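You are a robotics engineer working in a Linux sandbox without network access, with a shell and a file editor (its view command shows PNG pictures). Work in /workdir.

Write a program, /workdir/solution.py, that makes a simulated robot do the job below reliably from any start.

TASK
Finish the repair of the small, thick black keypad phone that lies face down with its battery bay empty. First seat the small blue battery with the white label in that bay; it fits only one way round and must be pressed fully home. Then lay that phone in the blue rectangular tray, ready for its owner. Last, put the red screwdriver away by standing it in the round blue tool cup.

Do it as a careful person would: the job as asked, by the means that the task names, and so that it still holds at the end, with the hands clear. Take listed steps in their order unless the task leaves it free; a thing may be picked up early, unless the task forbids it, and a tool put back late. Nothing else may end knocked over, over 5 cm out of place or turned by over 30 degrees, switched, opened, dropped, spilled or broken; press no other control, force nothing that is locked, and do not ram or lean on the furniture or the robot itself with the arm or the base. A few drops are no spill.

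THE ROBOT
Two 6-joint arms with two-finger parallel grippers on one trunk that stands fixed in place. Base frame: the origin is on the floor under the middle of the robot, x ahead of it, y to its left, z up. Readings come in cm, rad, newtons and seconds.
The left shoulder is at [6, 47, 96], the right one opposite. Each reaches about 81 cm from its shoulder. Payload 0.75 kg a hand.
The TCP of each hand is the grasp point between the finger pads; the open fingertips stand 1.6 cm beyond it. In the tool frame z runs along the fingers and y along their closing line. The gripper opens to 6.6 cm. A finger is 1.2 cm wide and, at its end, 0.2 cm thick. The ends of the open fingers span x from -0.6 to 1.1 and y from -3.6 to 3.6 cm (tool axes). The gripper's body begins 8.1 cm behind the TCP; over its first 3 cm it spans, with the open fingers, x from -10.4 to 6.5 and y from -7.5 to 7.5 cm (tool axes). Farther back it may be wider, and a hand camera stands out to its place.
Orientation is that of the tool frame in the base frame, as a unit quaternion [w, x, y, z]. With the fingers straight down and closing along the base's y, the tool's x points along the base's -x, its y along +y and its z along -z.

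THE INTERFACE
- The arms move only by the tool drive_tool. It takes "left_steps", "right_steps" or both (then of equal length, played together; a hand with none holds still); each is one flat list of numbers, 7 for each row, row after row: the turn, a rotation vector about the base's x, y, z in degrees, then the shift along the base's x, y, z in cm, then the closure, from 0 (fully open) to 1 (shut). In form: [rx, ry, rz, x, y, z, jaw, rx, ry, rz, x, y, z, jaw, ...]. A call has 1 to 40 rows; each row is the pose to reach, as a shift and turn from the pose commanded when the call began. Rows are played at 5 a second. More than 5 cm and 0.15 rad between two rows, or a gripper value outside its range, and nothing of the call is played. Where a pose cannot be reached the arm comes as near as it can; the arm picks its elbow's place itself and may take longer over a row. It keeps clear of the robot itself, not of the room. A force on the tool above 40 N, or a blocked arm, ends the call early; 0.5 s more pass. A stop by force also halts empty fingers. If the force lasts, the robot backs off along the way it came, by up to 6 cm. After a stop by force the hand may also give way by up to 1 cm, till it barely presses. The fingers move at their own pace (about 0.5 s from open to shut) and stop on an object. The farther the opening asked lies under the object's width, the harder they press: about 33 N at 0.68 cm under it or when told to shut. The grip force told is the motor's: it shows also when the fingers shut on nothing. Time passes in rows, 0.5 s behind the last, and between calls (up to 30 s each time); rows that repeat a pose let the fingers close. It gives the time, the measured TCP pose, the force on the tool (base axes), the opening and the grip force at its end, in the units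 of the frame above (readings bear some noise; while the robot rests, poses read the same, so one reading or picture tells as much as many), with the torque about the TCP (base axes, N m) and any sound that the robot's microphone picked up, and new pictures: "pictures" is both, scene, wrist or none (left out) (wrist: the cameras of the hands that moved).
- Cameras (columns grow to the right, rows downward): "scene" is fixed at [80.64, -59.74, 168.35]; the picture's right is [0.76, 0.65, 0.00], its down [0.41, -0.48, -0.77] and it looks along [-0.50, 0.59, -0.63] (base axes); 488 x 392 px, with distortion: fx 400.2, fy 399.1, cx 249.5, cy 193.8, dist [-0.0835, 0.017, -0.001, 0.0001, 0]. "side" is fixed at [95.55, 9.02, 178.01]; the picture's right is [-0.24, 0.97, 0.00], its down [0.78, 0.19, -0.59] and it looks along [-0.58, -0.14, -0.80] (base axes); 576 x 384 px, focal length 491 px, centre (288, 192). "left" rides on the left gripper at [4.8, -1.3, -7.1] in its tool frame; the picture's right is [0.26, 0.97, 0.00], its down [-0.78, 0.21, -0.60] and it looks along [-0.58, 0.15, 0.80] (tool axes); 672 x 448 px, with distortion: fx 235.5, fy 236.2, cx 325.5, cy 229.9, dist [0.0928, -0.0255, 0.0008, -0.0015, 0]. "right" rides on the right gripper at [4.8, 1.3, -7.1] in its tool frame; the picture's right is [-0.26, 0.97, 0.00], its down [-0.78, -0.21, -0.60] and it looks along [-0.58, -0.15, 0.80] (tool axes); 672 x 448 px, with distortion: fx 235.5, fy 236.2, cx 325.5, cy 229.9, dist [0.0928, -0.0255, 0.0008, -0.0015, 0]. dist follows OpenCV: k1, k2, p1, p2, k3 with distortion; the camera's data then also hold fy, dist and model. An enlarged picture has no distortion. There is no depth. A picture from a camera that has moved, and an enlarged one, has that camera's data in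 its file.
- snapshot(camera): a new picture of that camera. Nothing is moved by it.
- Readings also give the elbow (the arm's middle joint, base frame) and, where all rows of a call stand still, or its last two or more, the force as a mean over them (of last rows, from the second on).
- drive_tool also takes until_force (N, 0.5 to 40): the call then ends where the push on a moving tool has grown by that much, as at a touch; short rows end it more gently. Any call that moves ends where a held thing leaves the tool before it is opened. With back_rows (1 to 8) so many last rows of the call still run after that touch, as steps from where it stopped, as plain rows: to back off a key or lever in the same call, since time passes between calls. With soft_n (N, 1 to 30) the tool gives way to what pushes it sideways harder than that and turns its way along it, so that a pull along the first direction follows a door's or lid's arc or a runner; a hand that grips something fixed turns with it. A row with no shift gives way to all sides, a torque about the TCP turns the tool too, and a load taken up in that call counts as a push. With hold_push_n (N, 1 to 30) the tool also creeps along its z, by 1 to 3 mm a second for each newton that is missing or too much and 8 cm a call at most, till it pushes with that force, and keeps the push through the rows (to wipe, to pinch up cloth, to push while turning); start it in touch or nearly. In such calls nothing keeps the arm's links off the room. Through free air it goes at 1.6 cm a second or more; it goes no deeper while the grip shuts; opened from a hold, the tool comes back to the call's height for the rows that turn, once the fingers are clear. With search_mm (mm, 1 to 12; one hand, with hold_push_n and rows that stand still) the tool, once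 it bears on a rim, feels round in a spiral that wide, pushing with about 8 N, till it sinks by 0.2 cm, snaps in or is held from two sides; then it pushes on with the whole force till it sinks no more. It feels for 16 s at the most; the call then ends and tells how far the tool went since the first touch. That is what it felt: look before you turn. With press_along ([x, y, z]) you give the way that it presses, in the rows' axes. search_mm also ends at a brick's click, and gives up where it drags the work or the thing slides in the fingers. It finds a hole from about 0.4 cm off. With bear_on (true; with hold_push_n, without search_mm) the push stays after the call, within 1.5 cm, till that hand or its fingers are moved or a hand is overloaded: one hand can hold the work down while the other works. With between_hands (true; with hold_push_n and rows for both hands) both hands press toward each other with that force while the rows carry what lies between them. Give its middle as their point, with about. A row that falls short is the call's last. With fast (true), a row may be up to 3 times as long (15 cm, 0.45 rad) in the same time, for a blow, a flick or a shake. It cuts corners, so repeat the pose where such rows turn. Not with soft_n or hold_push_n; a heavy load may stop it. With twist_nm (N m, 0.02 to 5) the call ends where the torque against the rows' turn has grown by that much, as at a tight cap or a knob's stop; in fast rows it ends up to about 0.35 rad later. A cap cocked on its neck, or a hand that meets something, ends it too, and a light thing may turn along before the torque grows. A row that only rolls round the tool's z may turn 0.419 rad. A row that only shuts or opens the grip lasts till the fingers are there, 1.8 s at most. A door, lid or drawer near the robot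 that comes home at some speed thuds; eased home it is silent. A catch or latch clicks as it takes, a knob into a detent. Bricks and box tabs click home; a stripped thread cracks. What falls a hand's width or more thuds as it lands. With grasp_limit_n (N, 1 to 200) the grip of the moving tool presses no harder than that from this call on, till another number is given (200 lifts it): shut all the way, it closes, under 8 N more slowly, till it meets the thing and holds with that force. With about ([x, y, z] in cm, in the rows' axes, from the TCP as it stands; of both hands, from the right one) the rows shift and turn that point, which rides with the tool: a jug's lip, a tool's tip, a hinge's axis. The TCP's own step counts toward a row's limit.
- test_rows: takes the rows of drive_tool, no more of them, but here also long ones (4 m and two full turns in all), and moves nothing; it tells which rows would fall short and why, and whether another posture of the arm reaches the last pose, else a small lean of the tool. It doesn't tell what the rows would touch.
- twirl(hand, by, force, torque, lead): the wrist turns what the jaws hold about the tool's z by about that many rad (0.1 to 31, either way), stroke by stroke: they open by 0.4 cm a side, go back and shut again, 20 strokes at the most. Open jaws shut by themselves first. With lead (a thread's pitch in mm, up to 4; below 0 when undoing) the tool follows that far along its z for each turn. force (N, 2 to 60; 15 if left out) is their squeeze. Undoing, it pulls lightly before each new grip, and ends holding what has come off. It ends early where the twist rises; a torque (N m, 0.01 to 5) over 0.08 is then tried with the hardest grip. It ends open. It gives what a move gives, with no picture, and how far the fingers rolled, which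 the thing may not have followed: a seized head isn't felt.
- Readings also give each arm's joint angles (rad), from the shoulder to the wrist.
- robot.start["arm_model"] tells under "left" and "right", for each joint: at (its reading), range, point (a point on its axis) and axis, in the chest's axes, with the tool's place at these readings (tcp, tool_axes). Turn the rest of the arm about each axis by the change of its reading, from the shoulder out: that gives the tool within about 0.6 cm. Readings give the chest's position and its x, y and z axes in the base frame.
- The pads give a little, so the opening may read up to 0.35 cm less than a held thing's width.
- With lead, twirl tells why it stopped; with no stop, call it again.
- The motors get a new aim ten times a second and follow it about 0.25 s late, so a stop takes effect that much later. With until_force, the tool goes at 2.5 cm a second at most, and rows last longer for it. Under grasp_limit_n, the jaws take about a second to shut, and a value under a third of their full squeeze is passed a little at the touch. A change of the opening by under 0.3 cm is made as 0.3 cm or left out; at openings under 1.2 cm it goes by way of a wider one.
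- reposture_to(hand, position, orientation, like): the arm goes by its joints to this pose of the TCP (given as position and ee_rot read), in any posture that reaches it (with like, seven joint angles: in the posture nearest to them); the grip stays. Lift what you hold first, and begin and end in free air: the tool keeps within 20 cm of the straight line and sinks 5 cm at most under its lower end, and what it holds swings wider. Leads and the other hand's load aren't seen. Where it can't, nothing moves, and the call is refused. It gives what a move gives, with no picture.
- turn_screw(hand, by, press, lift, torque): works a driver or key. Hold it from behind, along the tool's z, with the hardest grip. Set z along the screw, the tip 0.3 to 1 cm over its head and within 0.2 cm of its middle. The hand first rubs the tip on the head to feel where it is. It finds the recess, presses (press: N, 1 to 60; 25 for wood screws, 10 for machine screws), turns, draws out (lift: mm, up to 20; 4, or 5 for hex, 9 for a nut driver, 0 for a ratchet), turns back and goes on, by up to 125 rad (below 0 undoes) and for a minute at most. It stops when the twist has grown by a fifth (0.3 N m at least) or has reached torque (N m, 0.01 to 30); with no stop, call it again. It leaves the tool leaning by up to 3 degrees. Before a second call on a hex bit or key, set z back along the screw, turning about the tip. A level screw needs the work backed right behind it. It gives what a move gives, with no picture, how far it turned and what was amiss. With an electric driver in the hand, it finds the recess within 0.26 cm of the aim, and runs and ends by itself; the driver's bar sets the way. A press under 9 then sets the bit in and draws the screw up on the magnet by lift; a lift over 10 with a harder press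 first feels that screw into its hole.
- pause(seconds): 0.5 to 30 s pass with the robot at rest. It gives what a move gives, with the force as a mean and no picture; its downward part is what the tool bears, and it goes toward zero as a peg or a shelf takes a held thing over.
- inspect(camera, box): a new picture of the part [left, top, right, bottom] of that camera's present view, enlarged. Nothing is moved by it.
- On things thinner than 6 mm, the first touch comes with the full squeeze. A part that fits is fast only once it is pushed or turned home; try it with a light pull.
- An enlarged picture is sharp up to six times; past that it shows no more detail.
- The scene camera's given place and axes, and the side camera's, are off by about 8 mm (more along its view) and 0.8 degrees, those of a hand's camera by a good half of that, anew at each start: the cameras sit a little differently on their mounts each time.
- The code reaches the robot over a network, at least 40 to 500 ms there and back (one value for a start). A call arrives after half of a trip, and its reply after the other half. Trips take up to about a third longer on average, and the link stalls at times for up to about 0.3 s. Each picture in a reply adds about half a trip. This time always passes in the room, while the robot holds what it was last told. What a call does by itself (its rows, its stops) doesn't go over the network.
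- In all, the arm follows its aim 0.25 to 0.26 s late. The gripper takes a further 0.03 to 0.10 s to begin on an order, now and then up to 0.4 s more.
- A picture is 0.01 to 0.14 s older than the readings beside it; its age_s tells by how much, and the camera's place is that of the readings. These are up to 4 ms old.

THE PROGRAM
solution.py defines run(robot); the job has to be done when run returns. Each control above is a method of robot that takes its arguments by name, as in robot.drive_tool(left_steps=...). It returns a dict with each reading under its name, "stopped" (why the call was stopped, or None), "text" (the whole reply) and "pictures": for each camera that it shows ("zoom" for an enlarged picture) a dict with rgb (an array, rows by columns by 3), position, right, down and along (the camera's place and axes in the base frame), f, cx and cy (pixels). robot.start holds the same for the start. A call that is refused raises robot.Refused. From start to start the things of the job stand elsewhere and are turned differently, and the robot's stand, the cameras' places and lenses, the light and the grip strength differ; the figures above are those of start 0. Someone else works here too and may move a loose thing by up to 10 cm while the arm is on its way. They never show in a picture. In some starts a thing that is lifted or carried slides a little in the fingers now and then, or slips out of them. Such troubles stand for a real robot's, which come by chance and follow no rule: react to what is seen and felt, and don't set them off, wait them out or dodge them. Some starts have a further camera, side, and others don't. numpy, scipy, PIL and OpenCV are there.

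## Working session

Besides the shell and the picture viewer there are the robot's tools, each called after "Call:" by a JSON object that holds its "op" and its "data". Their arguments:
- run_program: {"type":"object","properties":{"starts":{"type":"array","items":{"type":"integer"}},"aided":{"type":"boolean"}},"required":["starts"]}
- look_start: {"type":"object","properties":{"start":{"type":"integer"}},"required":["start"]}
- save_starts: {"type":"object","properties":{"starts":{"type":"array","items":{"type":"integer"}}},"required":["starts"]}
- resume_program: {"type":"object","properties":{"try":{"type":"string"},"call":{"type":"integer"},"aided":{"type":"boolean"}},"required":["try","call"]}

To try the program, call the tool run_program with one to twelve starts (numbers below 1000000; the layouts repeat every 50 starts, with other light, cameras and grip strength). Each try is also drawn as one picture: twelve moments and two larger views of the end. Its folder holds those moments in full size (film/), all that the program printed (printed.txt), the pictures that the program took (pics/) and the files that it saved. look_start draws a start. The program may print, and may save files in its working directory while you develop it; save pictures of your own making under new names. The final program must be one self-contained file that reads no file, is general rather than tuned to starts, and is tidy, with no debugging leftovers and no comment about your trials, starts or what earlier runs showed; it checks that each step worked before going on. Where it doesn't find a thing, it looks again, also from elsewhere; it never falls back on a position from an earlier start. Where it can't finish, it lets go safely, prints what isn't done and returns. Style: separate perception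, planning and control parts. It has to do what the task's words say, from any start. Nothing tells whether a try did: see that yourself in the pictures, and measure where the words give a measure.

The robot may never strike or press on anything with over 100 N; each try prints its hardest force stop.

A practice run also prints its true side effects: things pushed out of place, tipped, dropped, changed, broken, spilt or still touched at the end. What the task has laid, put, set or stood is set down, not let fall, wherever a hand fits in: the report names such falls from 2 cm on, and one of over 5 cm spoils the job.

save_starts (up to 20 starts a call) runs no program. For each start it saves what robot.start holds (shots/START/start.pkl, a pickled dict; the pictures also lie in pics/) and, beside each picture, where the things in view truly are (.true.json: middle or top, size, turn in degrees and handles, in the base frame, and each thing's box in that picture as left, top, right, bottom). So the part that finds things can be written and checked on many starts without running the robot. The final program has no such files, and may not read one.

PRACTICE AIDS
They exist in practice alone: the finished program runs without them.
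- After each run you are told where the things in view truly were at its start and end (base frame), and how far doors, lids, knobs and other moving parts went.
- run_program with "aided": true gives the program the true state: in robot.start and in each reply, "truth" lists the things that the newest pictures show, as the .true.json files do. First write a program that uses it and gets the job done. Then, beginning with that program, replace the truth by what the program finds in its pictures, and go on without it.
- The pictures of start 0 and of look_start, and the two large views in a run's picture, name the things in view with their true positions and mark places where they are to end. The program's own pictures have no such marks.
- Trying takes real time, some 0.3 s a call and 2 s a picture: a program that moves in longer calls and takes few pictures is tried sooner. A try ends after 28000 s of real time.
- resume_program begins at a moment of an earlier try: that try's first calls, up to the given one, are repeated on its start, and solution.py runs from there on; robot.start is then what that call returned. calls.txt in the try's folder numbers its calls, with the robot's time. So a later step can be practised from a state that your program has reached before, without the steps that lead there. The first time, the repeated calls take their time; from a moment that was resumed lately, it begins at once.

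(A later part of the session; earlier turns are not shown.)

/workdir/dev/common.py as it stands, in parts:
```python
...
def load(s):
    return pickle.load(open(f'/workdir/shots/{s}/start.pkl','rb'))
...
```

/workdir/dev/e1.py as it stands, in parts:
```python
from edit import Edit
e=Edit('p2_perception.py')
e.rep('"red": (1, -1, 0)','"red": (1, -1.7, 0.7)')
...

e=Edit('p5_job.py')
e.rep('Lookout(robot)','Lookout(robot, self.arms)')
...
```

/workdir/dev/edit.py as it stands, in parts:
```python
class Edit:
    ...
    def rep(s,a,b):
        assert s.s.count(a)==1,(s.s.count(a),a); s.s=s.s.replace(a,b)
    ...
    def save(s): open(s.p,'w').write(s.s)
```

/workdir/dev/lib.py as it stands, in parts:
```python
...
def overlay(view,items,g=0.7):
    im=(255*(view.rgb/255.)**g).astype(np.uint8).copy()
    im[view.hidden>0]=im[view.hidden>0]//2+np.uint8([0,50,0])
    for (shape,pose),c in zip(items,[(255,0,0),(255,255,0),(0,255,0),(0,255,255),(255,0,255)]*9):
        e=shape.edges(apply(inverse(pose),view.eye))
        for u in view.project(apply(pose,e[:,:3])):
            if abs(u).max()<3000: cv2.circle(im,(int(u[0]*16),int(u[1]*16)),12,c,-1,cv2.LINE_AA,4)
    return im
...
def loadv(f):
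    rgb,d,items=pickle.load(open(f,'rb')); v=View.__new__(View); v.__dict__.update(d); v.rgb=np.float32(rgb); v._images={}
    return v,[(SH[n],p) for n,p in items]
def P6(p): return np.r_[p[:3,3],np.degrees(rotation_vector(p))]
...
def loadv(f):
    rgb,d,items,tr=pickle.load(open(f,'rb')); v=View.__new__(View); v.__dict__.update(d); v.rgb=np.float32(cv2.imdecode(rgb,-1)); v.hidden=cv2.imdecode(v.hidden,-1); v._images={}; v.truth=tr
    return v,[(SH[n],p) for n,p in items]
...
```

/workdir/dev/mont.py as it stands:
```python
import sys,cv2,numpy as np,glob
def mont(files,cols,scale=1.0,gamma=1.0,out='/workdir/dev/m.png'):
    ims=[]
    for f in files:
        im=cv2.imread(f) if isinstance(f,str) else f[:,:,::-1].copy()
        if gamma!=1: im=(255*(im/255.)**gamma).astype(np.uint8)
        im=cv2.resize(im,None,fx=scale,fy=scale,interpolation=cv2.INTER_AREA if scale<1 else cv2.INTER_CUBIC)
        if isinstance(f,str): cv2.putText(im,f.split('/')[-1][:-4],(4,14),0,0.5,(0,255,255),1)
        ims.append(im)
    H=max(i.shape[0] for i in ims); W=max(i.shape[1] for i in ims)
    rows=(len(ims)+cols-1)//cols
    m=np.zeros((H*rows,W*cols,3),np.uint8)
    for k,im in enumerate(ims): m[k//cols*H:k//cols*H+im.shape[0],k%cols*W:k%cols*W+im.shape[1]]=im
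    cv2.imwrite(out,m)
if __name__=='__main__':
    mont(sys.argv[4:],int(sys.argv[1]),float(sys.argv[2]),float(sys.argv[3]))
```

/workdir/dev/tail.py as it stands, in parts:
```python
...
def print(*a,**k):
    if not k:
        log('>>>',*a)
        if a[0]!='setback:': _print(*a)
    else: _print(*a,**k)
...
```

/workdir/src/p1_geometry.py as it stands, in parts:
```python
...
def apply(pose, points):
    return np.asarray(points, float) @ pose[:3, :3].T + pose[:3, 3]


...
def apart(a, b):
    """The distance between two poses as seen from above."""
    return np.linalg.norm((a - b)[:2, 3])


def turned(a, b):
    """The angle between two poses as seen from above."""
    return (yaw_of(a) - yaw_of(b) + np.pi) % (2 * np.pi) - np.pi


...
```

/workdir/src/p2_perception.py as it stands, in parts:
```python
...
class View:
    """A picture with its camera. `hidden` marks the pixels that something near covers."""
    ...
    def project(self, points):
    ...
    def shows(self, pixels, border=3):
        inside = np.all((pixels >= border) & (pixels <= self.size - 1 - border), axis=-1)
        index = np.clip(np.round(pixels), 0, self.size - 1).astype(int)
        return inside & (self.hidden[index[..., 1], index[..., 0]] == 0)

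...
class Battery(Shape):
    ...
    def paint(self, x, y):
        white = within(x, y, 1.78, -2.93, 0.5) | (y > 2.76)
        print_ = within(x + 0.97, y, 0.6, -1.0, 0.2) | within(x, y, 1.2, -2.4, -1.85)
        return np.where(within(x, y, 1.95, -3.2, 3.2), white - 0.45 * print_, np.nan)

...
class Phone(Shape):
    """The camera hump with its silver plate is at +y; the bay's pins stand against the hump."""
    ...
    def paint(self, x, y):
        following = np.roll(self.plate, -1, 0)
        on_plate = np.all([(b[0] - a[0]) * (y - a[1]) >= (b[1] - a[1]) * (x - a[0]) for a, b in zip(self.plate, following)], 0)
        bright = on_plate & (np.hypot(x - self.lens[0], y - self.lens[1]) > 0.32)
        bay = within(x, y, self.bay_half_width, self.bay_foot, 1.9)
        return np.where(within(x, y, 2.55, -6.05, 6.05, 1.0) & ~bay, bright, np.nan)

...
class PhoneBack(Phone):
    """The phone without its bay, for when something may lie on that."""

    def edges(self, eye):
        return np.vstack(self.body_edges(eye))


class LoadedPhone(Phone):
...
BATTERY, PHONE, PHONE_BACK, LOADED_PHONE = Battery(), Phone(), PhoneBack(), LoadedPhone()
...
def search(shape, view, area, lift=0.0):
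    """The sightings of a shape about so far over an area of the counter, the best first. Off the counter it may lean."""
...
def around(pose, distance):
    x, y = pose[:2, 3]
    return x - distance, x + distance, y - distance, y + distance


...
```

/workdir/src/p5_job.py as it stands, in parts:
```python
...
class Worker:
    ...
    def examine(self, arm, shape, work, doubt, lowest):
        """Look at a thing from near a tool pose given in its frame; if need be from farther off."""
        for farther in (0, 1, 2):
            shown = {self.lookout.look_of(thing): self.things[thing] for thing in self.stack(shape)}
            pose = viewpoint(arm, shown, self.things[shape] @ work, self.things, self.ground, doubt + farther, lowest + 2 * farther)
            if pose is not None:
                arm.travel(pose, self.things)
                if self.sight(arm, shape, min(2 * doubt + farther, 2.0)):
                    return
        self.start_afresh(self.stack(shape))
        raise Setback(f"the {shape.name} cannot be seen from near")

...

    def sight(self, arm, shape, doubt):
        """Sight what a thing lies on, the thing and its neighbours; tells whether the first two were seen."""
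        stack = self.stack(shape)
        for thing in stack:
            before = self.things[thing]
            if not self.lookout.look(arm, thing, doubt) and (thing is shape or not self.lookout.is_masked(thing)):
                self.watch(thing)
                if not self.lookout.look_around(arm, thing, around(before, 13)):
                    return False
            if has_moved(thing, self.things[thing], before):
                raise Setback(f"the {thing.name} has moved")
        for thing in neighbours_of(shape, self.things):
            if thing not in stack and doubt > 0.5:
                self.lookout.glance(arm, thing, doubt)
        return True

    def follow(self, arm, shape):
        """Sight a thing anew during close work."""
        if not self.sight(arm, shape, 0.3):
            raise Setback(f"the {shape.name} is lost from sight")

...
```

```bash
cd /workdir/runs/042_start444; cut -c1-190 log.txt | sed -n 60,190p; ls *.pkl | wc -l
```

```text
 46   83.9 v018_Batter doubt 2.0065530930035753 sup 1.00 seen 1.00 delta [ 0.01 -0.01 -0.02 -0.15  0.05  0.16] 
 46   83.9   lean right [-0.84 -0.6   0.15] dz 0.06
 48   83.9 v019_Cup doubt 2.0 sup 1.00 seen 1.00 delta [ 0.03 -0.19  0.24  0.77  0.28 -0.  ] 
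 48   83.9   watch []
 50   83.9 v020_Tray doubt 2.0 sup 0.90 seen 1.00 delta [-0.    0.02 -0.   -0.06 -0.01 -0.11] 
 50   83.9   watch []
 50   83.9 PLAN battery right cost 0.4 y 0.0 tilt 0 roll 0 cam -1 goal tilt 0
 51   86.2   viewpoint ['battery'] [0.  0.  0.9]
 52   87.9   travel right [ 44.34 -18.08  92.6 ] err [ 0.07 -0.12  0.21] 0.3 q [0.64 0.66 1.15 0.01 1.32 0.64]
 53   87.9 v021_Batter doubt 0.8 sup 1.00 seen 1.00 delta [ 0.03 -0.01  0.01  0.13 -0.03 -0.12] 
 53   87.9   lean right [-0.8  -0.46  0.27] dz 0.05
 53   87.9 >>> setback: injected 2
 54   90.0     slide [-0.11  0.03 -0.52] 0.4
 54   90.0 PLAN battery right cost 0.5 y 0.0 tilt 0 roll 0 cam +1 goal tilt 0
 55   91.7   viewpoint ['battery'] [0.  0.  3.4]
 56   97.4   travel right [ 43.47 -18.1   95.1 ] err [0.06 0.13 1.2 ] 2.6 q [ 0.65  0.65  1.05  0.02  1.48 -2.48]
 57   97.4 v022_Batter doubt 2.1541390783495955 sup 1.00 seen 1.00 delta [-0.18 -0.16 -0.06 -0.92  0.65  0.13] 
 57   97.4   lean right [-1.45 -1.38  0.13] dz 0.10
 59   97.4 v023_Cup doubt 2.0 sup 1.00 seen 1.00 delta [ 0.03 -0.18  0.25  1.18  0.33 -0.  ] 
 59   97.4   watch []
 61   97.4 v024_Tray doubt 2.0 sup 0.90 seen 1.00 delta [-0.01 -0.01  0.02 -0.08 -0.08 -0.09] 
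 61   97.4   watch []
 61   97.4 PLAN battery right cost 0.5 y 0.0 tilt 0 roll 0 cam +1 goal tilt 0
 62   99.7   viewpoint ['battery'] [0.  0.  0.9]
 63  101.6   travel right [ 43.41 -17.99  92.6 ] err [ 0.23 -0.16 -0.21] 0.4 q [ 0.64  0.66  1.18  0.03  1.31 -2.5 ]
 64  101.6 v025_Batter doubt 0.8 sup 1.00 seen 1.00 delta [ 0.01 -0.02  0.06  0.14 -0.04 -0.14] 
 64  101.6   lean right [-1.42 -1.24  0.28] dz 0.04
 66  104.2     slide [-0.18  0.09 -0.46] 0.5
 67  105.6     slide [ 0.07 -0.08 -0.28] 0.3
 68  107.0     slide [-0.04  0.07  0.13] 0.2
 68  107.0   settle [-0.04  0.07  0.13] 0.2 h 1.13
 69  108.6     slide [-0.14  0.02  0.26] 0.2
 70  109.9     slide [-0.03 -0.08  0.06] 0.2
 71  111.3     slide [ 0.   -0.07  0.08] 0.3
 72  112.6     slide [-0.01 -0.01  0.08] 0.3
 72  112.6   settle [-0.01 -0.01  0.08] 0.3 h 0.16
 73  112.6 v026_Batter doubt 0.3 sup 1.00 seen 1.00 delta [ 0.04  0.03  0.02  0.09 -0.04 -0.04] 
 73  112.6   lean right [-1.38 -1.15  0.32] dz 0.02
 73  112.6   settle [-0.03  0.03  0.06] 0.4 h 0.14
 74  113.9   GRIP 3.77
 75  115.7     slide [ 0.    0.   -0.66] 0.5
 76  115.7 v027_held sup 1.00 seen 0.81 delta [-0.12  0.02  0.03 -0.15  0.11 -0.1 ]
 76  115.7   viewpoint ['phone'] [0.   3.35 2.2 ]
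 77  125.1 STOPPED stopped in row 40 (right hand): the held thing left the tool; the commanded pose is now the measured one
 77  125.1 >>> setback: the battery slipped out of the fingers
 80  126.9 v028_Batter doubt 2.0 sup 1.00 seen 1.00 delta [ 0.    0.    0.01  0.24 -0.02 -0.06] 
 80  126.9   lean right [-1.38 -1.15  0.32] dz 0.02
 81  128.3   viewpoint ['phone', 'battery'] [-3.35  0.    2.84]
 82  131.8   travel right [36.27 -6.87 97.44] err [ 0.04  0.   -0.49] 0.8 q [0.92 0.65 1.03 0.01 1.36 0.27]
 83  131.8 v029_PhoneB doubt 2.2512479449387692 sup 0.95 seen 0.86 delta [-0.2  -0.13 -0.1  -1.5  -0.21  0.21] 
 83  131.8   lean right [-1.05  0.33  0.12] dz 0.08
 84  131.8 v030_Batter doubt 2.2535918160057573 sup 1.00 seen 1.00 delta [ 0.16 -0.12 -0.03  1.15 -1.3  -0.51] 
 84  131.8   lean right [-1.05  0.33  0.12] dz 0.08
 84  131.8 PLAN battery right cost 3.8 y -2.4 tilt 12 roll 0 cam +1 goal tilt 12
 85  134.3   viewpoint ['phone', 'battery'] [-6.53 -2.18  5.14]
 86  136.8   travel right [34.78 -7.7  98.29] err [0.02 0.09 0.09] 0.4 q [ 0.96  0.52  1.21 -0.06  1.21  0.33]
 87  136.8 v031_PhoneB doubt 2.4966804824588658 sup 1.00 seen 0.89 delta [-0.06  0.03 -0.08  0.36 -0.05  0.08] 
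 87  136.8   lean right [-1.22  0.01  0.03] dz 0.16
 88  136.8 v032_Batter doubt 2.5769798697235724 sup 1.00 seen 1.00 delta [-0.01 -0.    0.04 -0.1   0.3  -0.14] 
 88  136.8   lean right [-1.22  0.01  0.03] dz 0.16
 90  136.8 v033_Cup doubt 2.0 sup 1.00 seen 1.00 delta [ 0.02 -0.16  0.2   0.67  0.24 -0.  ] 
 90  136.8   watch []
 92  136.8 v034_Tray doubt 2.0 sup 0.91 seen 1.00 delta [-0.   -0.01  0.02 -0.1  -0.08 -0.1 ] 
 92  136.8   watch []
 92  136.8 PLAN battery right cost 3.8 y -2.4 tilt 12 roll 0 cam +1 goal tilt 12
 93  139.2   viewpoint ['phone', 'battery'] [-5.51 -2.75  2.  ]
 94  141.1   travel right [35.81 -8.36 95.2 ] err [-0.22 -0.14  0.28] 0.3 q [ 0.93  0.53  1.3  -0.05  1.11  0.32]
 95  141.1 v035_PhoneB doubt 0.8440293149169564 sup 0.87 seen 0.80 delta [ 0.03 -0.07 -0.   -0.23  0.25 -0.17] 
 95  141.1   lean right [-0.91  0.13  0.2 ] dz 0.15
 96  141.1 v036_Batter doubt 0.8753915176449749 sup 1.00 seen 1.00 delta [-0.   -0.    0.03 -0.17 -0.31  0.01] 
 96  141.1   lean right [-0.91  0.13  0.2 ] dz 0.15
 98  148.6     slide [ 0.02 -0.08 -0.31] 0.3
 99  149.9     slide [-0.06  0.07 -0.05] 0.1
 99  149.9   settle [-0.06  0.07 -0.05] 0.1 h 2.31
100  151.5     slide [0.1  0.07 0.18] 0.3
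101  152.8     slide [ 0.09 -0.08  0.06] 0.1
102  154.2     slide [-0.06 -0.01 -0.06] 0.0
102  154.2   settle [-0.06 -0.01 -0.06] 0.0 h 1.39
103  154.2 v037_PhoneB_FAIL doubt 0.3
105  154.2 v038_PhoneB_FAIL doubt 2.0
106  154.2 v039_PhoneB_FAIL doubt 2.0
107  154.2 v040_PhoneB_FAIL doubt 2.0
108  154.2 v041_PhoneB_FAIL doubt 2.0
108  154.2   watch []
110  154.2 v042_PhoneB_FAIL doubt 2.0
111  154.2 v043_PhoneB_FAIL doubt 2.0
112  154.2 v044_PhoneB_FAIL doubt 2.0
113  154.2 v045_PhoneB_FAIL doubt 2.0
114  154.2 v046_PhoneB_FAIL doubt 2.0
115  154.2 v047_PhoneB_FAIL doubt 2.0
115  154.2 >>> setback: the battery is lost from sight
116  169.0     slide [ 0.04  0.1  -0.58] 0.6
116  169.0 PLAN battery right cost 3.8 y -2.4 tilt 12 roll 0 cam +1 goal tilt 12
117  172.2   viewpoint ['phone', 'battery'] [-6.53 -2.18  5.14]
118  175.3   travel right [34.84 -7.75 98.37] err [0.2  0.05 0.17] 0.1 q [ 0.95  0.52  1.21 -0.05  1.21  0.33]
119  175.3 v048_PhoneB doubt 2.5111330564674046 sup 0.99 seen 0.91 delta [-0.01  0.05  0.    0.04 -0.14  0.15] 
119  175.3   lean right [-1.06  0.14  0.05] dz 0.15
120  175.3 v049_Batter doubt 2.5606843128475436 sup 1.00 seen 1.00 delta [ 0.    0.01 -0.02  0.2   0.17 -0.02] 
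120  175.3   lean right [-1.06  0.14  0.05] dz 0.15
122  175.3 v050_Cup doubt 2.0 sup 1.00 seen 1.00 delta [ 0.03 -0.17  0.21  0.8   0.24 -0.  ] 
122  175.3   watch []
124  175.3 v051_Tray doubt 2.0 sup 0.90 seen 1.00 delta [-0.01 -0.02  0.02 -0.1  -0.08 -0.1 ] 
124  175.3   watch []
124  175.3 PLAN battery right cost 3.8 y -2.4 tilt 12 roll 0 cam +1 goal tilt 12
125  178.0   viewpoint ['phone', 'battery'] [-5.51 -2.75  2.  ]
126  179.9   travel right [35.81 -8.34 95.2 ] err [-0.24 -0.03  0.72] 0.6 q [ 0.94  0.52  1.29 -0.05  1.12  0.32]
127  179.9 v052_PhoneB doubt 0.8652881852230552 sup 0.86 seen 0.82 delta [ 0.02 -0.04  0.01 -0.09  0.16 -0.21] 
127  179.9   lean right [-0.88  0.17  0.26] dz 0.13
128  179.9 v053_Batter doubt 0.8922334565653142 sup 1.00 seen 1.00 delta [ 0.   -0.02 -0.   -0.2  -0.19  0.08] 
128  179.9   lean right [-0.88  0.17  0.26] dz 0.13
130  187.4     slide [ 0.03 -0.16 -0.09] 0.2
130  187.4   settle [ 0.03 -0.16 -0.09] 0.2 h 2.25
131  189.0     slide [-0.12  0.15 -0.42] 0.3
132  190.4     slide [ 0.11 -0.09 -0.34] 0.4
133  191.7     slide [-0.01  0.06 -0.12] 0.3
134  193.1     slide [0.02 0.03 0.36] 0.5
134  193.1   settle [0.02 0.03 0.36] 0.5 h 1.77
135  193.1 v054_PhoneB_FAIL doubt 0.3
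137  193.1 v055_PhoneB_FAIL doubt 2.0
138  193.1 v056_PhoneB_FAIL doubt 2.0
139  193.1 v057_PhoneB_FAIL doubt 2.0
140  193.1 v058_PhoneB_FAIL doubt 2.0
141  193.1 v059_PhoneB_FAIL doubt 2.0
141  193.1   watch []
143  193.1 v060_PhoneB_FAIL doubt 2.0
144  193.1 v061_PhoneB_FAIL doubt 2.0
145  193.1 v062_PhoneB_FAIL doubt 2.0
146  193.1 v063_PhoneB_FAIL doubt 2.0
147  193.1 v064_PhoneB_FAIL doubt 2.0
147  193.1 >>> setback: the battery is lost from sight
148  208.8     slide [ 0.03 -0.01 -0.2 ] 0.4
390
```

```bash
cd /workdir/runs/042_start444; cut -c1-190 log.txt | sed -n 190,260p; cd /workdir/dev; cat > t_444.py <<'EOF'
from lib import *
R='/workdir/runs/042_start444/'
fs=sorted(glob.glob(R+'v0[3-9]*.pkl'))
sel=[f for f in fs if os.path.basename(f)[:4] in ('v035','v037','v038','v039','v040','v041','v065','v066','v067','v068','v069','v070')]
ims=[]
for f in sel:
    v,it=loadv(f); ims.append(cv2.resize(overlay(v,it),(420,330)))
rows=[np.hstack(ims[i:i+4]) for i in range(0,12,4)]
from PIL import Image
Image.fromarray(np.vstack(rows)).save('m.png')
print([os.path.basename(f) for f in sel])
EOF
python t_444.py
```

```text
148  208.8     slide [ 0.03 -0.01 -0.2 ] 0.4
149  217.0   travel right [ 25.   -40.88 113.  ] err [0.6  0.26 1.43] 1.0 q [ 0.31 -0.28  1.55  0.01  1.85  0.32]
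151  217.0 v065_PhoneB_FAIL doubt 2.0
152  217.0 v066_PhoneB_FAIL doubt 2.0
153  217.0 v067_PhoneB_FAIL doubt 2.0
154  217.0 v068_PhoneB_FAIL doubt 2.0
155  217.0 v069_PhoneB_FAIL doubt 2.0
156  217.0 v070_Batter doubt 2.0 sup 1.00 seen 1.00 delta [-0.64  0.09  0.74  0.78  0.97  0.09] 
158  217.0 v071_PhoneB_FAIL doubt 2.0
159  217.0 v072_PhoneB_FAIL doubt 2.0
160  217.0 v073_PhoneB_FAIL doubt 2.0
161  217.0 v074_PhoneB_FAIL doubt 2.0
162  217.0 v075_PhoneB_FAIL doubt 2.0
163  217.0 v076_PhoneB_FAIL doubt 2.0
165  217.0 v077_PhoneB_FAIL doubt 2.0
166  217.0 v078_PhoneB_FAIL doubt 2.0
167  217.0 v079_PhoneB_FAIL doubt 2.0
168  217.0 v080_PhoneB_FAIL doubt 2.0
169  217.0 v081_PhoneB_FAIL doubt 2.0
170  217.0 v082_PhoneB_FAIL doubt 2.0
172  217.0 v083_PhoneB_FAIL doubt 2.0
173  217.0 v084_PhoneB_FAIL doubt 2.0
174  217.0 v085_PhoneB_FAIL doubt 2.0
175  217.0 v086_PhoneB_FAIL doubt 2.0
176  217.0 v087_PhoneB_FAIL doubt 2.0
177  217.0 v088_PhoneB_FAIL doubt 2.0
179  217.0 v089_PhoneB_FAIL doubt 2.0
180  217.0 v090_PhoneB_FAIL doubt 2.0
181  217.0 v091_PhoneB_FAIL doubt 2.0
182  217.0 v092_PhoneB_FAIL doubt 2.0
183  217.0 v093_PhoneB_FAIL doubt 2.0
184  217.0 v094_PhoneB_FAIL doubt 2.0
186  217.0 v095_PhoneB_FAIL doubt 2.0
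187  217.0 v096_PhoneB_FAIL doubt 2.0
188  217.0 v097_PhoneB_FAIL doubt 2.0
190  217.0 v098_PhoneB_FAIL doubt 2.0
191  217.0 v099_PhoneB_FAIL doubt 2.0
192  217.0 v100_PhoneB_FAIL doubt 2.0
193  217.0 v101_PhoneB_FAIL doubt 2.0
194  217.0 v102_PhoneB_FAIL doubt 2.0
195  217.0 v103_PhoneB_FAIL doubt 2.0
197  217.0 v104_PhoneB_FAIL doubt 2.0
198  217.0 v105_PhoneB_FAIL doubt 2.0
199  217.0 v106_PhoneB_FAIL doubt 2.0
200  217.0 v107_PhoneB_FAIL doubt 2.0
201  217.0 v108_PhoneB_FAIL doubt 2.0
202  217.0 v109_PhoneB_FAIL doubt 2.0
204  217.0 v110_PhoneB_FAIL doubt 2.0
205  217.0 v111_PhoneB_FAIL doubt 2.0
206  217.0 v112_PhoneB_FAIL doubt 2.0
207  217.0 v113_PhoneB_FAIL doubt 2.0
208  217.0 v114_PhoneB_FAIL doubt 2.0
209  217.0 v115_PhoneB_FAIL doubt 2.0
211  217.0 v116_PhoneB_FAIL doubt 2.0
212  217.0 v117_PhoneB_FAIL doubt 2.0
213  217.0 v118_PhoneB_FAIL doubt 2.0
214  217.0 v119_PhoneB_FAIL doubt 2.0
215  217.0 v120_PhoneB_FAIL doubt 2.0
216  217.0 v121_PhoneB_FAIL doubt 2.0
218  217.0 v122_PhoneB_FAIL doubt 2.0
219  217.0 v123_PhoneB_FAIL doubt 2.0
220  217.0 v124_PhoneB_FAIL doubt 2.0
221  217.0 v125_PhoneB_FAIL doubt 2.0
223  320.9   travel left [ 32.    28.21 110.  ] err [-0.22  0.1  -0.37] 0.9 q [-0.71 -0.05  1.52  0.14  1.5  -0.71]
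225  320.9 v126_PhoneB_FAIL doubt 2.0
226  320.9 v127_PhoneB_FAIL doubt 2.0
227  320.9 v128_PhoneB_FAIL doubt 2.0
228  320.9 v129_PhoneB_FAIL doubt 2.0
229  320.9 v130_PhoneB_FAIL doubt 2.0
230  320.9 v131_PhoneB_FAIL doubt 2.0
232  338.0   travel left [ 32.    9.4 110. ] err [0.07 0.03 0.12] 0.6 q [-1.05  0.46  0.89  0.2   1.66 -1.02]
['v035_PhoneB.pkl', 'v037_PhoneB_FAIL.pkl', 'v038_PhoneB_FAIL.pkl', 'v039_PhoneB_FAIL.pkl', 'v040_PhoneB_FAIL.pkl', 'v041_PhoneB_FAIL.pkl', 'v065_PhoneB_FAIL.pkl', 'v066_PhoneB_FAIL.pkl', 'v067_PhoneB_FAIL.pkl', 'v068_PhoneB_FAIL.pkl', 'v069_PhoneB_FAIL.pkl', 'v070_Batter.pkl']
```

View /workdir/dev/m.png

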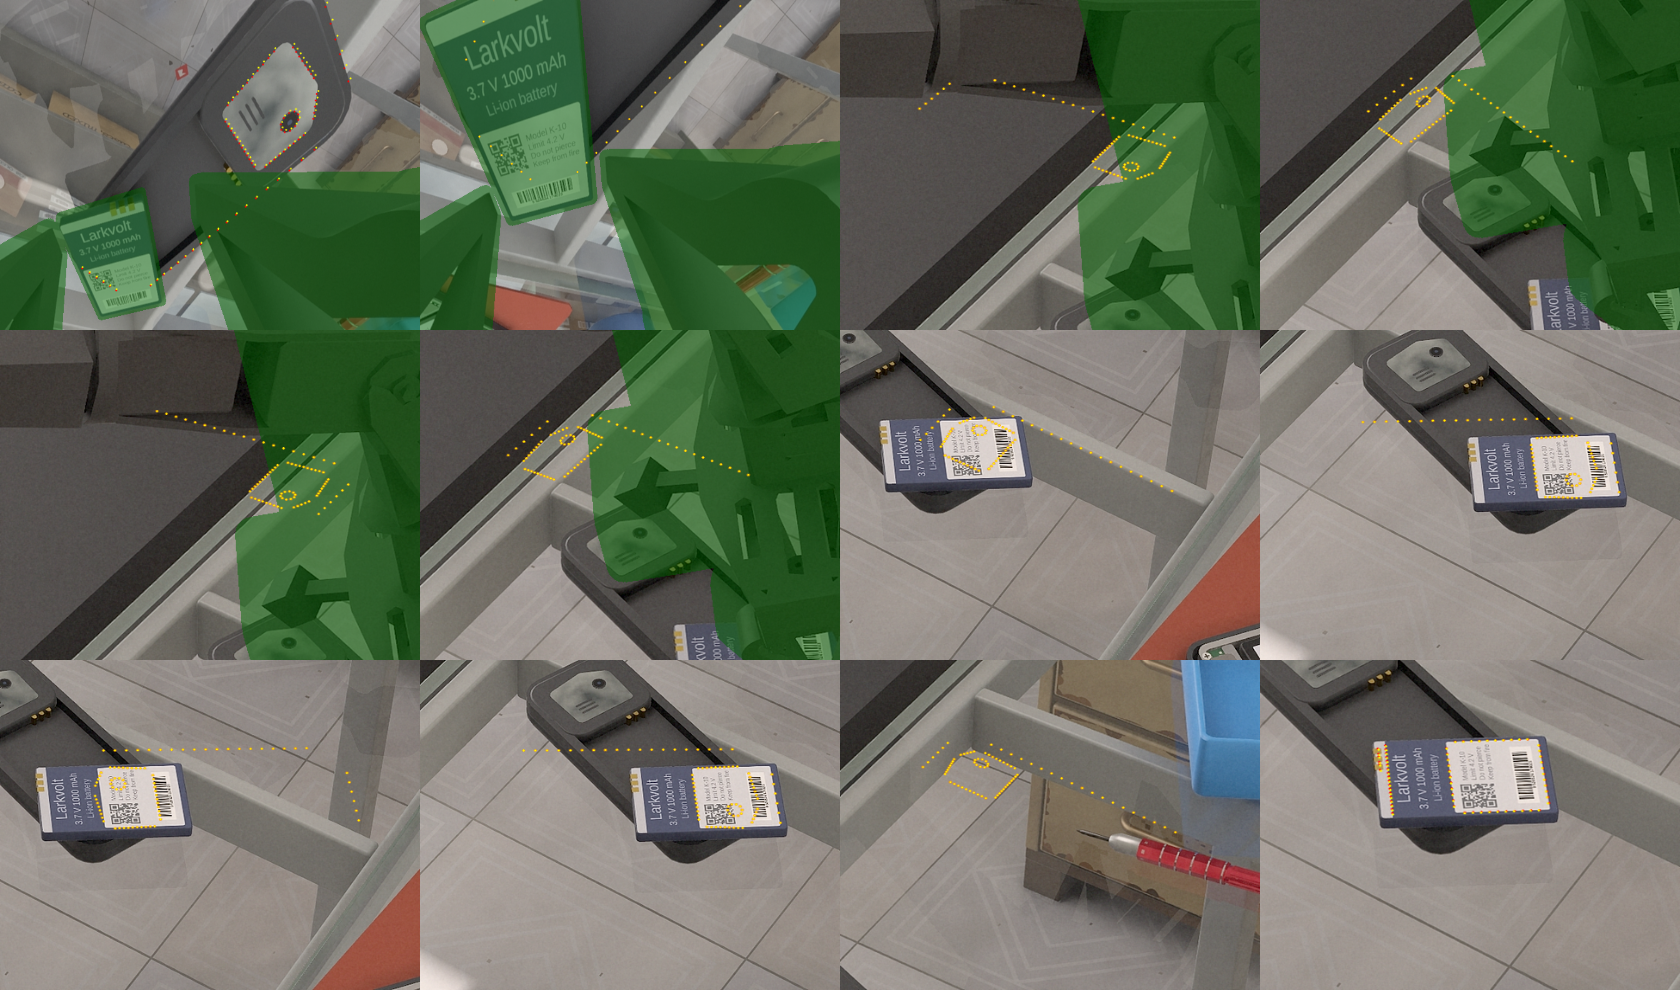

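```bash
cd /workdir/runs/042_start444; ls pics | sed -n 1,400p | grep -n -E "^(15[0-9]|16[0-9]|17[0-2])_" | head -50; cat pics/150_zoom.json 2>/dev/null | head -30; cd /workdir/dev; cat edit.py; cat rep.py; cat faulty.py halfside.py
```

```text
155:157_zoom.json
156:157_zoom.png
157:158_zoom.json
158:158_zoom.png
159:159_zoom.json
160:159_zoom.png
161:160_zoom.json
162:160_zoom.png
163:161_zoom.json
164:161_zoom.png
165:162_zoom.json
166:162_zoom.png
167:164_zoom.json
168:164_zoom.png
169:165_right.json
170:165_right.png
171:166_zoom.json
172:166_zoom.png
173:167_zoom.json
174:167_zoom.png
175:168_zoom.json
176:168_zoom.png
177:169_zoom.json
178:169_zoom.png
179:170_zoom.json
180:170_zoom.png
class Edit:
    def __init__(s,p): s.p='/workdir/src/'+p; s.s=open(s.p).read()
    def rep(s,a,b):
        assert s.s.count(a)==1,(s.s.count(a),a); s.s=s.s.replace(a,b)
    def span(s,a,b,new):
        i=s.s.index(a); j=len(s.s) if b is None else s.s.index(b,i+1); s.s=s.s[:i]+new+s.s[j:]
    def save(s): open(s.p,'w').write(s.s)
# rep.py RUNPREFIX : setbacks and key figures per run
import glob,sys,re,itertools
for run in sorted(glob.glob('/workdir/runs/%s*'%sys.argv[1]),key=lambda r:(r.split('/')[-1][:3],int(r.split('start')[1].split('_')[0]))):
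    try: L=open(run+'/log.txt').read().split('\n')
    except OSError: continue
    ev=[(l.split()[1],l.split('>>> ')[1].replace('setback: ','').replace('the ','').replace(' with its battery','+')[:44]) for l in L if '>>>' in l]
    out=['%s %s%s'%(g[0][0].split('.')[0],k if not k.startswith('Done') else 'DONE',' x%d'%len(g) if len(g)>1 else '') for k,g in ((k,list(g)) for k,g in itertools.groupby(ev,key=lambda e:e[1]))]
    print(run.split('/')[-1],'fails',sum('FAIL' in l for l in L),'|','; '.join(out),'| CRASH' if any('Traceback' in l for l in L) else '')

_FAULTS={}
_examine=Worker.examine
def _faulty(s,arm,shape,work,doubt,lowest):
    _examine(s,arm,shape,work,doubt,lowest)
    if doubt==0.4 and _FAULTS.setdefault(shape,0)<2:
        _FAULTS[shape]+=1
        raise Setback('injected %d'%_FAULTS[shape])
Worker.examine=_faulty

_init=Lookout.__init__
def _init2(s,robot,arms):
    _init(s,robot,arms)
    if int(np.asarray(robot.start['pictures']['scene']['rgb']).sum())%5<2: s.cameras=s.cameras[1:]; log('>>> NO SIDE')
Lookout.__init__=_init2
```

```bash
cd /workdir/dev; cat > t_444.py <<'EOF'
from lib import *
from PIL import Image
R='/workdir/runs/042_start444/'
def pic(f):
    d=json.load(open(f[:-4]+'.json')); d['rgb']=np.array(Image.open(f).convert('RGB')); return d
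v,it=loadv(glob.glob(R+'v052*')[0]); ph=it[0][1]; print(P6(ph))
fs=sorted(glob.glob(R+'pics/*.png'))
print(json.load(open(fs[80][:-4]+'.json')))
views=[]
for f in fs:
    n=int(os.path.basename(f)[:3])
    if 140<n<330:
        d=json.load(open(f[:-4]+'.json'))
        views.append((n,f,d))
def variants():
    yield 'old',lambda x,y:Phone.paint(PHONE,x,y)
    yield 'y>0',lambda x,y:np.where(y>0,Phone.paint(PHONE,x,y),np.nan)
    yield 'y>1.9',lambda x,y:np.where(y>1.9,Phone.paint(PHONE,x,y),np.nan)
k=0
for n,f,d in views:
    try: V=View(pic(f))
    except Exception as e: print(f,e); continue
    px=V.project(apply(ph,PHONE.corners))
    if not V.shows(px).all() or np.ptp(px,axis=0).max()>0.45*V.size[0]: continue
    out=[]
    for name,p in variants():
        PHONE_BACK.paint=p
        s=search(PHONE_BACK,V,around(ph,14))
        out.append((name,[(i,round(x.support,2),round(x.match,2)) for i,x in enumerate(s) if apart(x.pose,ph)<3 and abs(turned(x.pose,ph))<0.3][:1],[(round(x.support,2),round(x.match,2)) for x in s[:2]]))
    print(n,os.path.basename(f),out); k+=1
    if k>10: break
EOF
python t_444.py
```

```text
[35.03 -5.5  90.01 -0.18  0.08 69.72]
{'position': [72.28, -67.62, 164.34], 'right': [0.8242, 0.5664, 0.0], 'down': [0.3415, -0.497, -0.7977], 'along': [-0.4518, 0.6574, -0.603], 'f': 2993.4, 'cx': 253.5, 'cy': -0.0, 'age_s': 0.053}
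158 158_zoom.png [('old', [(0, 0.9, 0.51)], [(0.9, 0.51), (0.38, 0.59)]), ('y>0', [(0, 0.9, 0.67)], [(0.9, 0.67), (0.54, 0.6)]), ('y>1.9', [(0, 0.9, 0.7)], [(0.9, 0.7), (0.54, 0.64)])]
174 174_zoom.png [('old', [], [(0.48, 0.55), (0.47, 0.49)]), ('y>0', [(0, 0.99, 0.73)], [(0.99, 0.73), (0.58, 0.54)]), ('y>1.9', [(0, 0.99, 0.75)], [(0.99, 0.75), (0.58, 0.67)])]
182 182_zoom.png [('old', [], [(0.47, 0.56), (0.46, 0.55)]), ('y>0', [(0, 0.97, 0.73)], [(0.97, 0.73), (0.54, 0.55)]), ('y>1.9', [(0, 0.97, 0.75)], [(0.97, 0.75), (0.54, 0.67)])]
190 190_scene.png [('old', [], [(0.53, 0.61), (0.53, 0.58)]), ('y>0', [(0, 0.95, 0.71)], [(0.95, 0.71), (0.73, 0.56)]), ('y>1.9', [(0, 0.95, 0.75)], [(0.95, 0.75), (0.73, 0.7)])]
197 197_zoom.png [('old', [], [(0.47, 0.58), (0.46, 0.53)]), ('y>0', [(0, 0.94, 0.71)], [(0.94, 0.71), (0.67, 0.53)]), ('y>1.9', [(0, 0.94, 0.73)], [(0.94, 0.73), (0.67, 0.65)])]
205 205_zoom.png [('old', [], [(0.47, 0.58), (0.49, 0.47)]), ('y>0', [(0, 0.97, 0.72)], [(0.97, 0.72), (0.61, 0.52)]), ('y>1.9', [(0, 0.97, 0.74)], [(0.97, 0.74), (0.61, 0.64)])]
217 217_zoom.png [('old', [], [(0.48, 0.56), (0.41, 0.6)]), ('y>0', [(0, 0.99, 0.72)], [(0.99, 0.72), (0.56, 0.54)]), ('y>1.9', [(0, 0.99, 0.74)], [(0.99, 0.74), (0.56, 0.67)])]
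225 225_scene.png [('old', [], [(0.52, 0.6), (0.49, 0.58)]), ('y>0', [(0, 0.94, 0.72)], [(0.94, 0.72), (0.75, 0.57)]), ('y>1.9', [(0, 0.94, 0.75)], [(0.94, 0.75), (0.75, 0.7)])]
232 232_zoom.png [('old', [], [(0.44, 0.58), (0.47, 0.53)]), ('y>0', [(0, 0.95, 0.7)], [(0.95, 0.7), (0.59, 0.52)]), ('y>1.9', [(0, 0.95, 0.72)], [(0.95, 0.72), (0.59, 0.64)])]
240 240_zoom.png [('old', [], [(0.43, 0.58), (0.48, 0.48)]), ('y>0', [(0, 0.97, 0.72)], [(0.97, 0.72), (0.61, 0.52)]), ('y>1.9', [(0, 0.97, 0.74)], [(0.97, 0.74), (0.61, 0.64)])]
318 318_scene.png [('old', [], [(0.48, 0.6), (0.49, 0.58)]), ('y>0', [(0, 0.94, 0.72)], [(0.94, 0.72), (0.71, 0.56)]), ('y>1.9', [(0, 0.94, 0.75)], [(0.94, 0.75), (0.71, 0.69)])]
```

```bash
cd /workdir/dev; cat > e.py <<'EOF'
from edit import Edit
e=Edit('p2_perception.py')
e.rep('''    """The phone without its bay, for when something may lie on that."""

''','''    """The phone without its bay, for when something may lie on that."""

    def paint(self, x, y):
        return np.where(y > 0, super().paint(x, y), np.nan)

''')
e.save()
e=Edit('p5_job.py')
e.rep("if self.sight(arm, shape, min(2 * doubt + farther, 2.0)):","if self.sight(arm, self.stack(shape), min(2 * doubt + farther, 2.0)):")
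e.rep('''    def sight(self, arm, shape, doubt):
        """Sight what a thing lies on, the thing and its neighbours; tells whether the first two were seen."""
        stack = self.stack(shape)
''','''    def sight(self, arm, stack, doubt):
        """Sight a stack of things from the bottom up, then its top's neighbours; tells whether the stack was seen."""
        shape = stack[-1]
''')
e.rep("if not self.sight(arm, shape, 0.3):","if not self.sight(arm, [shape], 0.3):")
e.save()
EOF
python e.py; cd /workdir/runs/042_start423; cut -c1-170 log.txt | grep -v -E "slide|lean" | sed -n 20,70p; ls film; cat calls.txt | sed -n 50,90p | cut -c1-120
```

```text
 18   24.7   watch []
 18   24.7 PLAN battery right cost 1.0 y 0.0 tilt 18 roll 0 cam -1 goal tilt 18
 19   27.2   viewpoint ['battery'] [0.  0.  0.9]
 20   28.9   travel right [ 43.92 -13.23  92.82] err [ 0.06 -0.12  0.12] 0.4 q [ 0.81  0.63  1.24 -0.23  1.09  0.83]
 21   28.9 v010_Batter doubt 0.8 sup 0.98 seen 1.00 delta [ 0.    0.03 -0.02  0.13  0.1  -0.  ] 
 21   28.9 >>> setback: injected 1
 22   31.1 PLAN battery right cost 1.0 y 0.0 tilt 18 roll 0 cam -1 goal tilt 18
 23   32.5   viewpoint ['battery'] [0.  0.  3.4]
 24   33.9   travel right [ 43.94 -13.24  95.32] err [0.11 0.17 0.2 ] 0.3 q [ 0.81  0.61  1.18 -0.23  1.15  0.81]
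 25   33.9 v011_Batter doubt 2.0 sup 1.00 seen 1.00 delta [-0.   -0.02  0.02 -0.06 -0.03  0.07] 
 27   33.9 v012_Cup doubt 2.0 sup 1.00 seen 1.00 delta [-0.01  0.04  0.06 -0.3   0.   -0.  ] 
 27   33.9   watch []
 29   33.9 v013_Tray doubt 2.0 sup 0.96 seen 1.00 delta [-0.    0.   -0.01  0.09 -0.04 -0.08] 
 29   33.9   watch []
 29   33.9 PLAN battery right cost 1.0 y 0.0 tilt 18 roll 0 cam -1 goal tilt 18
 30   36.3   viewpoint ['battery'] [0.  0.  0.9]
 31   38.0   travel right [ 43.93 -13.23  92.82] err [ 0.11 -0.13  0.26] 0.3 q [ 0.81  0.62  1.24 -0.24  1.08  0.83]
 32   38.0 v014_Batter doubt 0.8 sup 1.00 seen 1.00 delta [ 0.   -0.   -0.01  0.08 -0.02 -0.06] 
 32   38.0 >>> setback: injected 2
 33   40.2 PLAN battery right cost 1.1 y 0.0 tilt -18 roll 0 cam +1 goal tilt 18
 34   41.6   viewpoint ['battery'] [0.  0.  3.4]
 35   47.3   travel right [ 43.11 -13.23  95.06] err [-0.07  0.18  1.18] 3.0 q [ 0.82  0.62  1.14 -0.22  1.24 -2.32]
 36   47.3 v015_Batter doubt 2.2275586897030766 sup 1.00 seen 1.00 delta [-0.16 -0.23 -0.04 -0.59  0.82  0.33] 
 38   47.3 v016_Cup doubt 2.0 sup 1.00 seen 1.00 delta [-0.01  0.06  0.08 -0.23  0.   -0.  ] 
 38   47.3   watch []
 40   47.3 v017_Tray doubt 2.0 sup 0.96 seen 1.00 delta [-0.02 -0.   -0.03  0.04  0.04 -0.03] 
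 40   47.3   watch []
 40   47.3 PLAN battery right cost 1.1 y 0.0 tilt -18 roll 0 cam +1 goal tilt 18
 41   50.0   viewpoint ['battery'] [0.  0.  0.9]
 42   51.9   travel right [ 42.94 -13.16  92.56] err [0.26 0.12 0.05] 0.4 q [ 0.82  0.62  1.27 -0.23  1.06 -2.3 ]
 43   51.9 v018_Batter doubt 0.8 sup 1.00 seen 1.00 delta [ 0.02  0.04 -0.    0.48 -0.2  -0.15] 
 48   58.9   settle [0.01 0.11 0.  ] 0.2 h 0.98
 52   64.7   settle [-0.06 -0.01  0.05] 0.3 h 0.14
 53   64.7 v019_Batter doubt 0.3 sup 1.00 seen 1.00 delta [ 0.    0.01  0.03  0.09 -0.04 -0.03] 
 53   64.7   settle [-0.07 -0.01  0.02] 0.3 h 0.11
 54   66.6   GRIP 3.78
 56   68.4 v020_held sup 1.00 seen 0.78 delta [-0.1   0.03  0.02  0.05 -0.1  -0.07]
 56   68.4   viewpoint ['phone'] [3.35 1.68 2.2 ]
 57   77.0 STOPPED stopped in row 37 (right hand): the held thing left the tool; the commanded pose is now the measured one
 57   77.0 >>> setback: the battery slipped out of the fingers
 71  100.7   travel right [ 25.   -40.89 113.  ] err [0.35 0.21 0.81] 0.8 q [ 0.31 -0.26  1.56  0.    1.88  0.23]
 77  100.7 v021_Batter_FAIL doubt 2.0
 84  117.7   travel left [ 32.   28.2 110. ] err [-0.14  0.07 -0.43] 0.9 q [-0.71 -0.03  1.51  0.13  1.52 -0.7 ]
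 87  126.0 FORCE left [-6.8, 12.5, -12.7]
 87  126.0   travel left [ 32.    9.4 110. ] err [0.1  0.05 0.09] 1.1 q [-1.05  0.48  0.87  0.19  1.67 -1.02]
 90  131.9 FORCE left [-16.7, 16.0, -14.3]
 90  131.9   travel left [ 42.   14.1 110. ] err [-0.12  0.24  0.52] 0.6 q [-0.79  0.58  0.7   0.13  1.71 -0.77]
 92  134.6 FORCE left [-13.8, 13.4, -12.0]
 93  139.2   travel left [ 44.    30.55 110.  ] err [ 0.16 -0.22 -0.47] 0.6 q [-0.45  0.28  1.17  0.08  1.52 -0.44]
 95  145.7   travel left [ 25.    40.89 113.  ] err [ 0.09 -0.1   0.42] 0.3 q [-0.31 -0.3   1.59 -0.    1.84 -0.32]
 97  150.4   travel right [ 32.  -28.2 110. ] err [ 0.05 -0.03 -0.41] 1.1 q [ 0.69 -0.01  1.49 -0.11  1.54  0.61]
00_0s.png
01_25s.png
02_42s.png
03_65s.png
04_100s.png
05_118s.png
06_159s.png
07_184s.png
08_231s.png
09_295s.png
10_329s.png
11_391s.png
50 61.9 s drive_tool
51 63.3 s drive_tool
52 64.7 s drive_tool
53 64.8 s inspect
54 66.6 s drive_tool
55 68.4 s drive_tool
56 68.5 s inspect
57 77.0 s drive_tool
58 78.5 s drive_tool
59 78.6 s snapshot
60 79.3 s inspect
61 80.1 s inspect
62 81.0 s snapshot
63 82.7 s snapshot
64 84.6 s inspect
65 85.7 s inspect
66 86.8 s inspect
67 87.9 s inspect
68 89.0 s inspect
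69 90.0 s inspect
70 99.7 s drive_tool
71 100.7 s drive_tool
72 100.8 s inspect
73 101.5 s inspect
74 102.2 s snapshot
75 104.2 s snapshot
76 106.1 s inspect
77 106.8 s inspect
78 107.8 s inspect
79 108.8 s inspect
80 109.7 s inspect
81 110.9 s inspect
82 111.8 s inspect
83 113.7 s drive_tool
84 117.7 s drive_tool
85 117.8 s snapshot
86 120.4 s drive_tool
87 126.0 s drive_tool
88 126.1 s snapshot
89 128.8 s drive_tool
90 131.9 s drive_tool
```

```bash
cd /workdir/runs/042_start423; ls pics/*.png | sed -n 15,60p | xargs -n1 basename | tr '\n' ' '; cd /workdir/dev; cat mont.py; python - <<'EOF'
from PIL import Image
import glob,numpy as np
fs=sorted(glob.glob('/workdir/runs/042_start423/pics/*.png'))
i=[k for k,f in enumerate(fs) if '_right' in f and not f.endswith('000_right.png')]
print([fs[k][-16:] for k in i])
sel=[fs[i[0]],fs[i[0]+1],fs[i[0]+2]]+[fs[k] for k in i[1:4]]
ims=[np.array(Image.open(f).convert('RGB').resize((600,420))) for f in sel]
Image.fromarray(np.vstack([np.hstack(ims[:3]),np.hstack(ims[3:6])])).save('m.png')
print(sel)
EOF
```

```text
019_zoom.png 020_zoom.png 021_zoom.png 022_zoom.png 025_zoom.png 030_zoom.png 031_zoom.png 032_zoom.png 033_zoom.png 034_zoom.png 038_zoom.png 044_zoom.png 045_zoom.png 046_zoom.png 047_zoom.png 048_zoom.png 051_zoom.png 064_zoom.png 067_zoom.png 071_right.png 072_zoom.png 073_zoom.png 074_side.png 075_scene.png 076_zoom.png 077_zoom.png 078_zoom.png 079_zoom.png 081_zoom.png 082_zoom.png 086_zoom.png 087_zoom.png 088_side.png 089_scene.png 090_zoom.png 091_zoom.png 092_zoom.png 093_zoom.png 094_zoom.png 096_zoom.png 097_zoom.png 101_left.png 105_left.png 108_left.png 112_left.png 117_right.png import sys,cv2,numpy as np,glob
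def mont(files,cols,scale=1.0,gamma=1.0,out='/workdir/dev/m.png'):
    ims=[]
    for f in files:
        im=cv2.imread(f) if isinstance(f,str) else f[:,:,::-1].copy()
        if gamma!=1: im=(255*(im/255.)**gamma).astype(np.uint8)
        im=cv2.resize(im,None,fx=scale,fy=scale,interpolation=cv2.INTER_AREA if scale<1 else cv2.INTER_CUBIC)
        if isinstance(f,str): cv2.putText(im,f.split('/')[-1][:-4],(4,14),0,0.5,(0,255,255),1)
        ims.append(im)
    H=max(i.shape[0] for i in ims); W=max(i.shape[1] for i in ims)
    rows=(len(ims)+cols-1)//cols
    m=np.zeros((H*rows,W*cols,3),np.uint8)
    for k,im in enumerate(ims): m[k//cols*H:k//cols*H+im.shape[0],k%cols*W:k%cols*W+im.shape[1]]=im
    cv2.imwrite(out,m)
if __name__=='__main__':
    mont(sys.argv[4:],int(sys.argv[1]),float(sys.argv[2]),float(sys.argv[3]))
['cs/071_right.png', 'cs/117_right.png', 'cs/121_right.png', 'cs/128_right.png', 'cs/131_right.png', 'cs/135_right.png', 'cs/181_right.png', 'cs/185_right.png', 'cs/191_right.png', 'cs/195_right.png', 'cs/244_right.png', 'cs/248_right.png', 'cs/254_right.png', 'cs/257_right.png']
['/workdir/runs/042_start423/pics/071_right.png', '/workdir/runs/042_start423/pics/072_zoom.png', '/workdir/runs/042_start423/pics/073_zoom.png', '/workdir/runs/042_start423/pics/117_right.png', '/workdir/runs/042_start423/pics/121_right.png', '/workdir/runs/042_start423/pics/128_right.png']
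```

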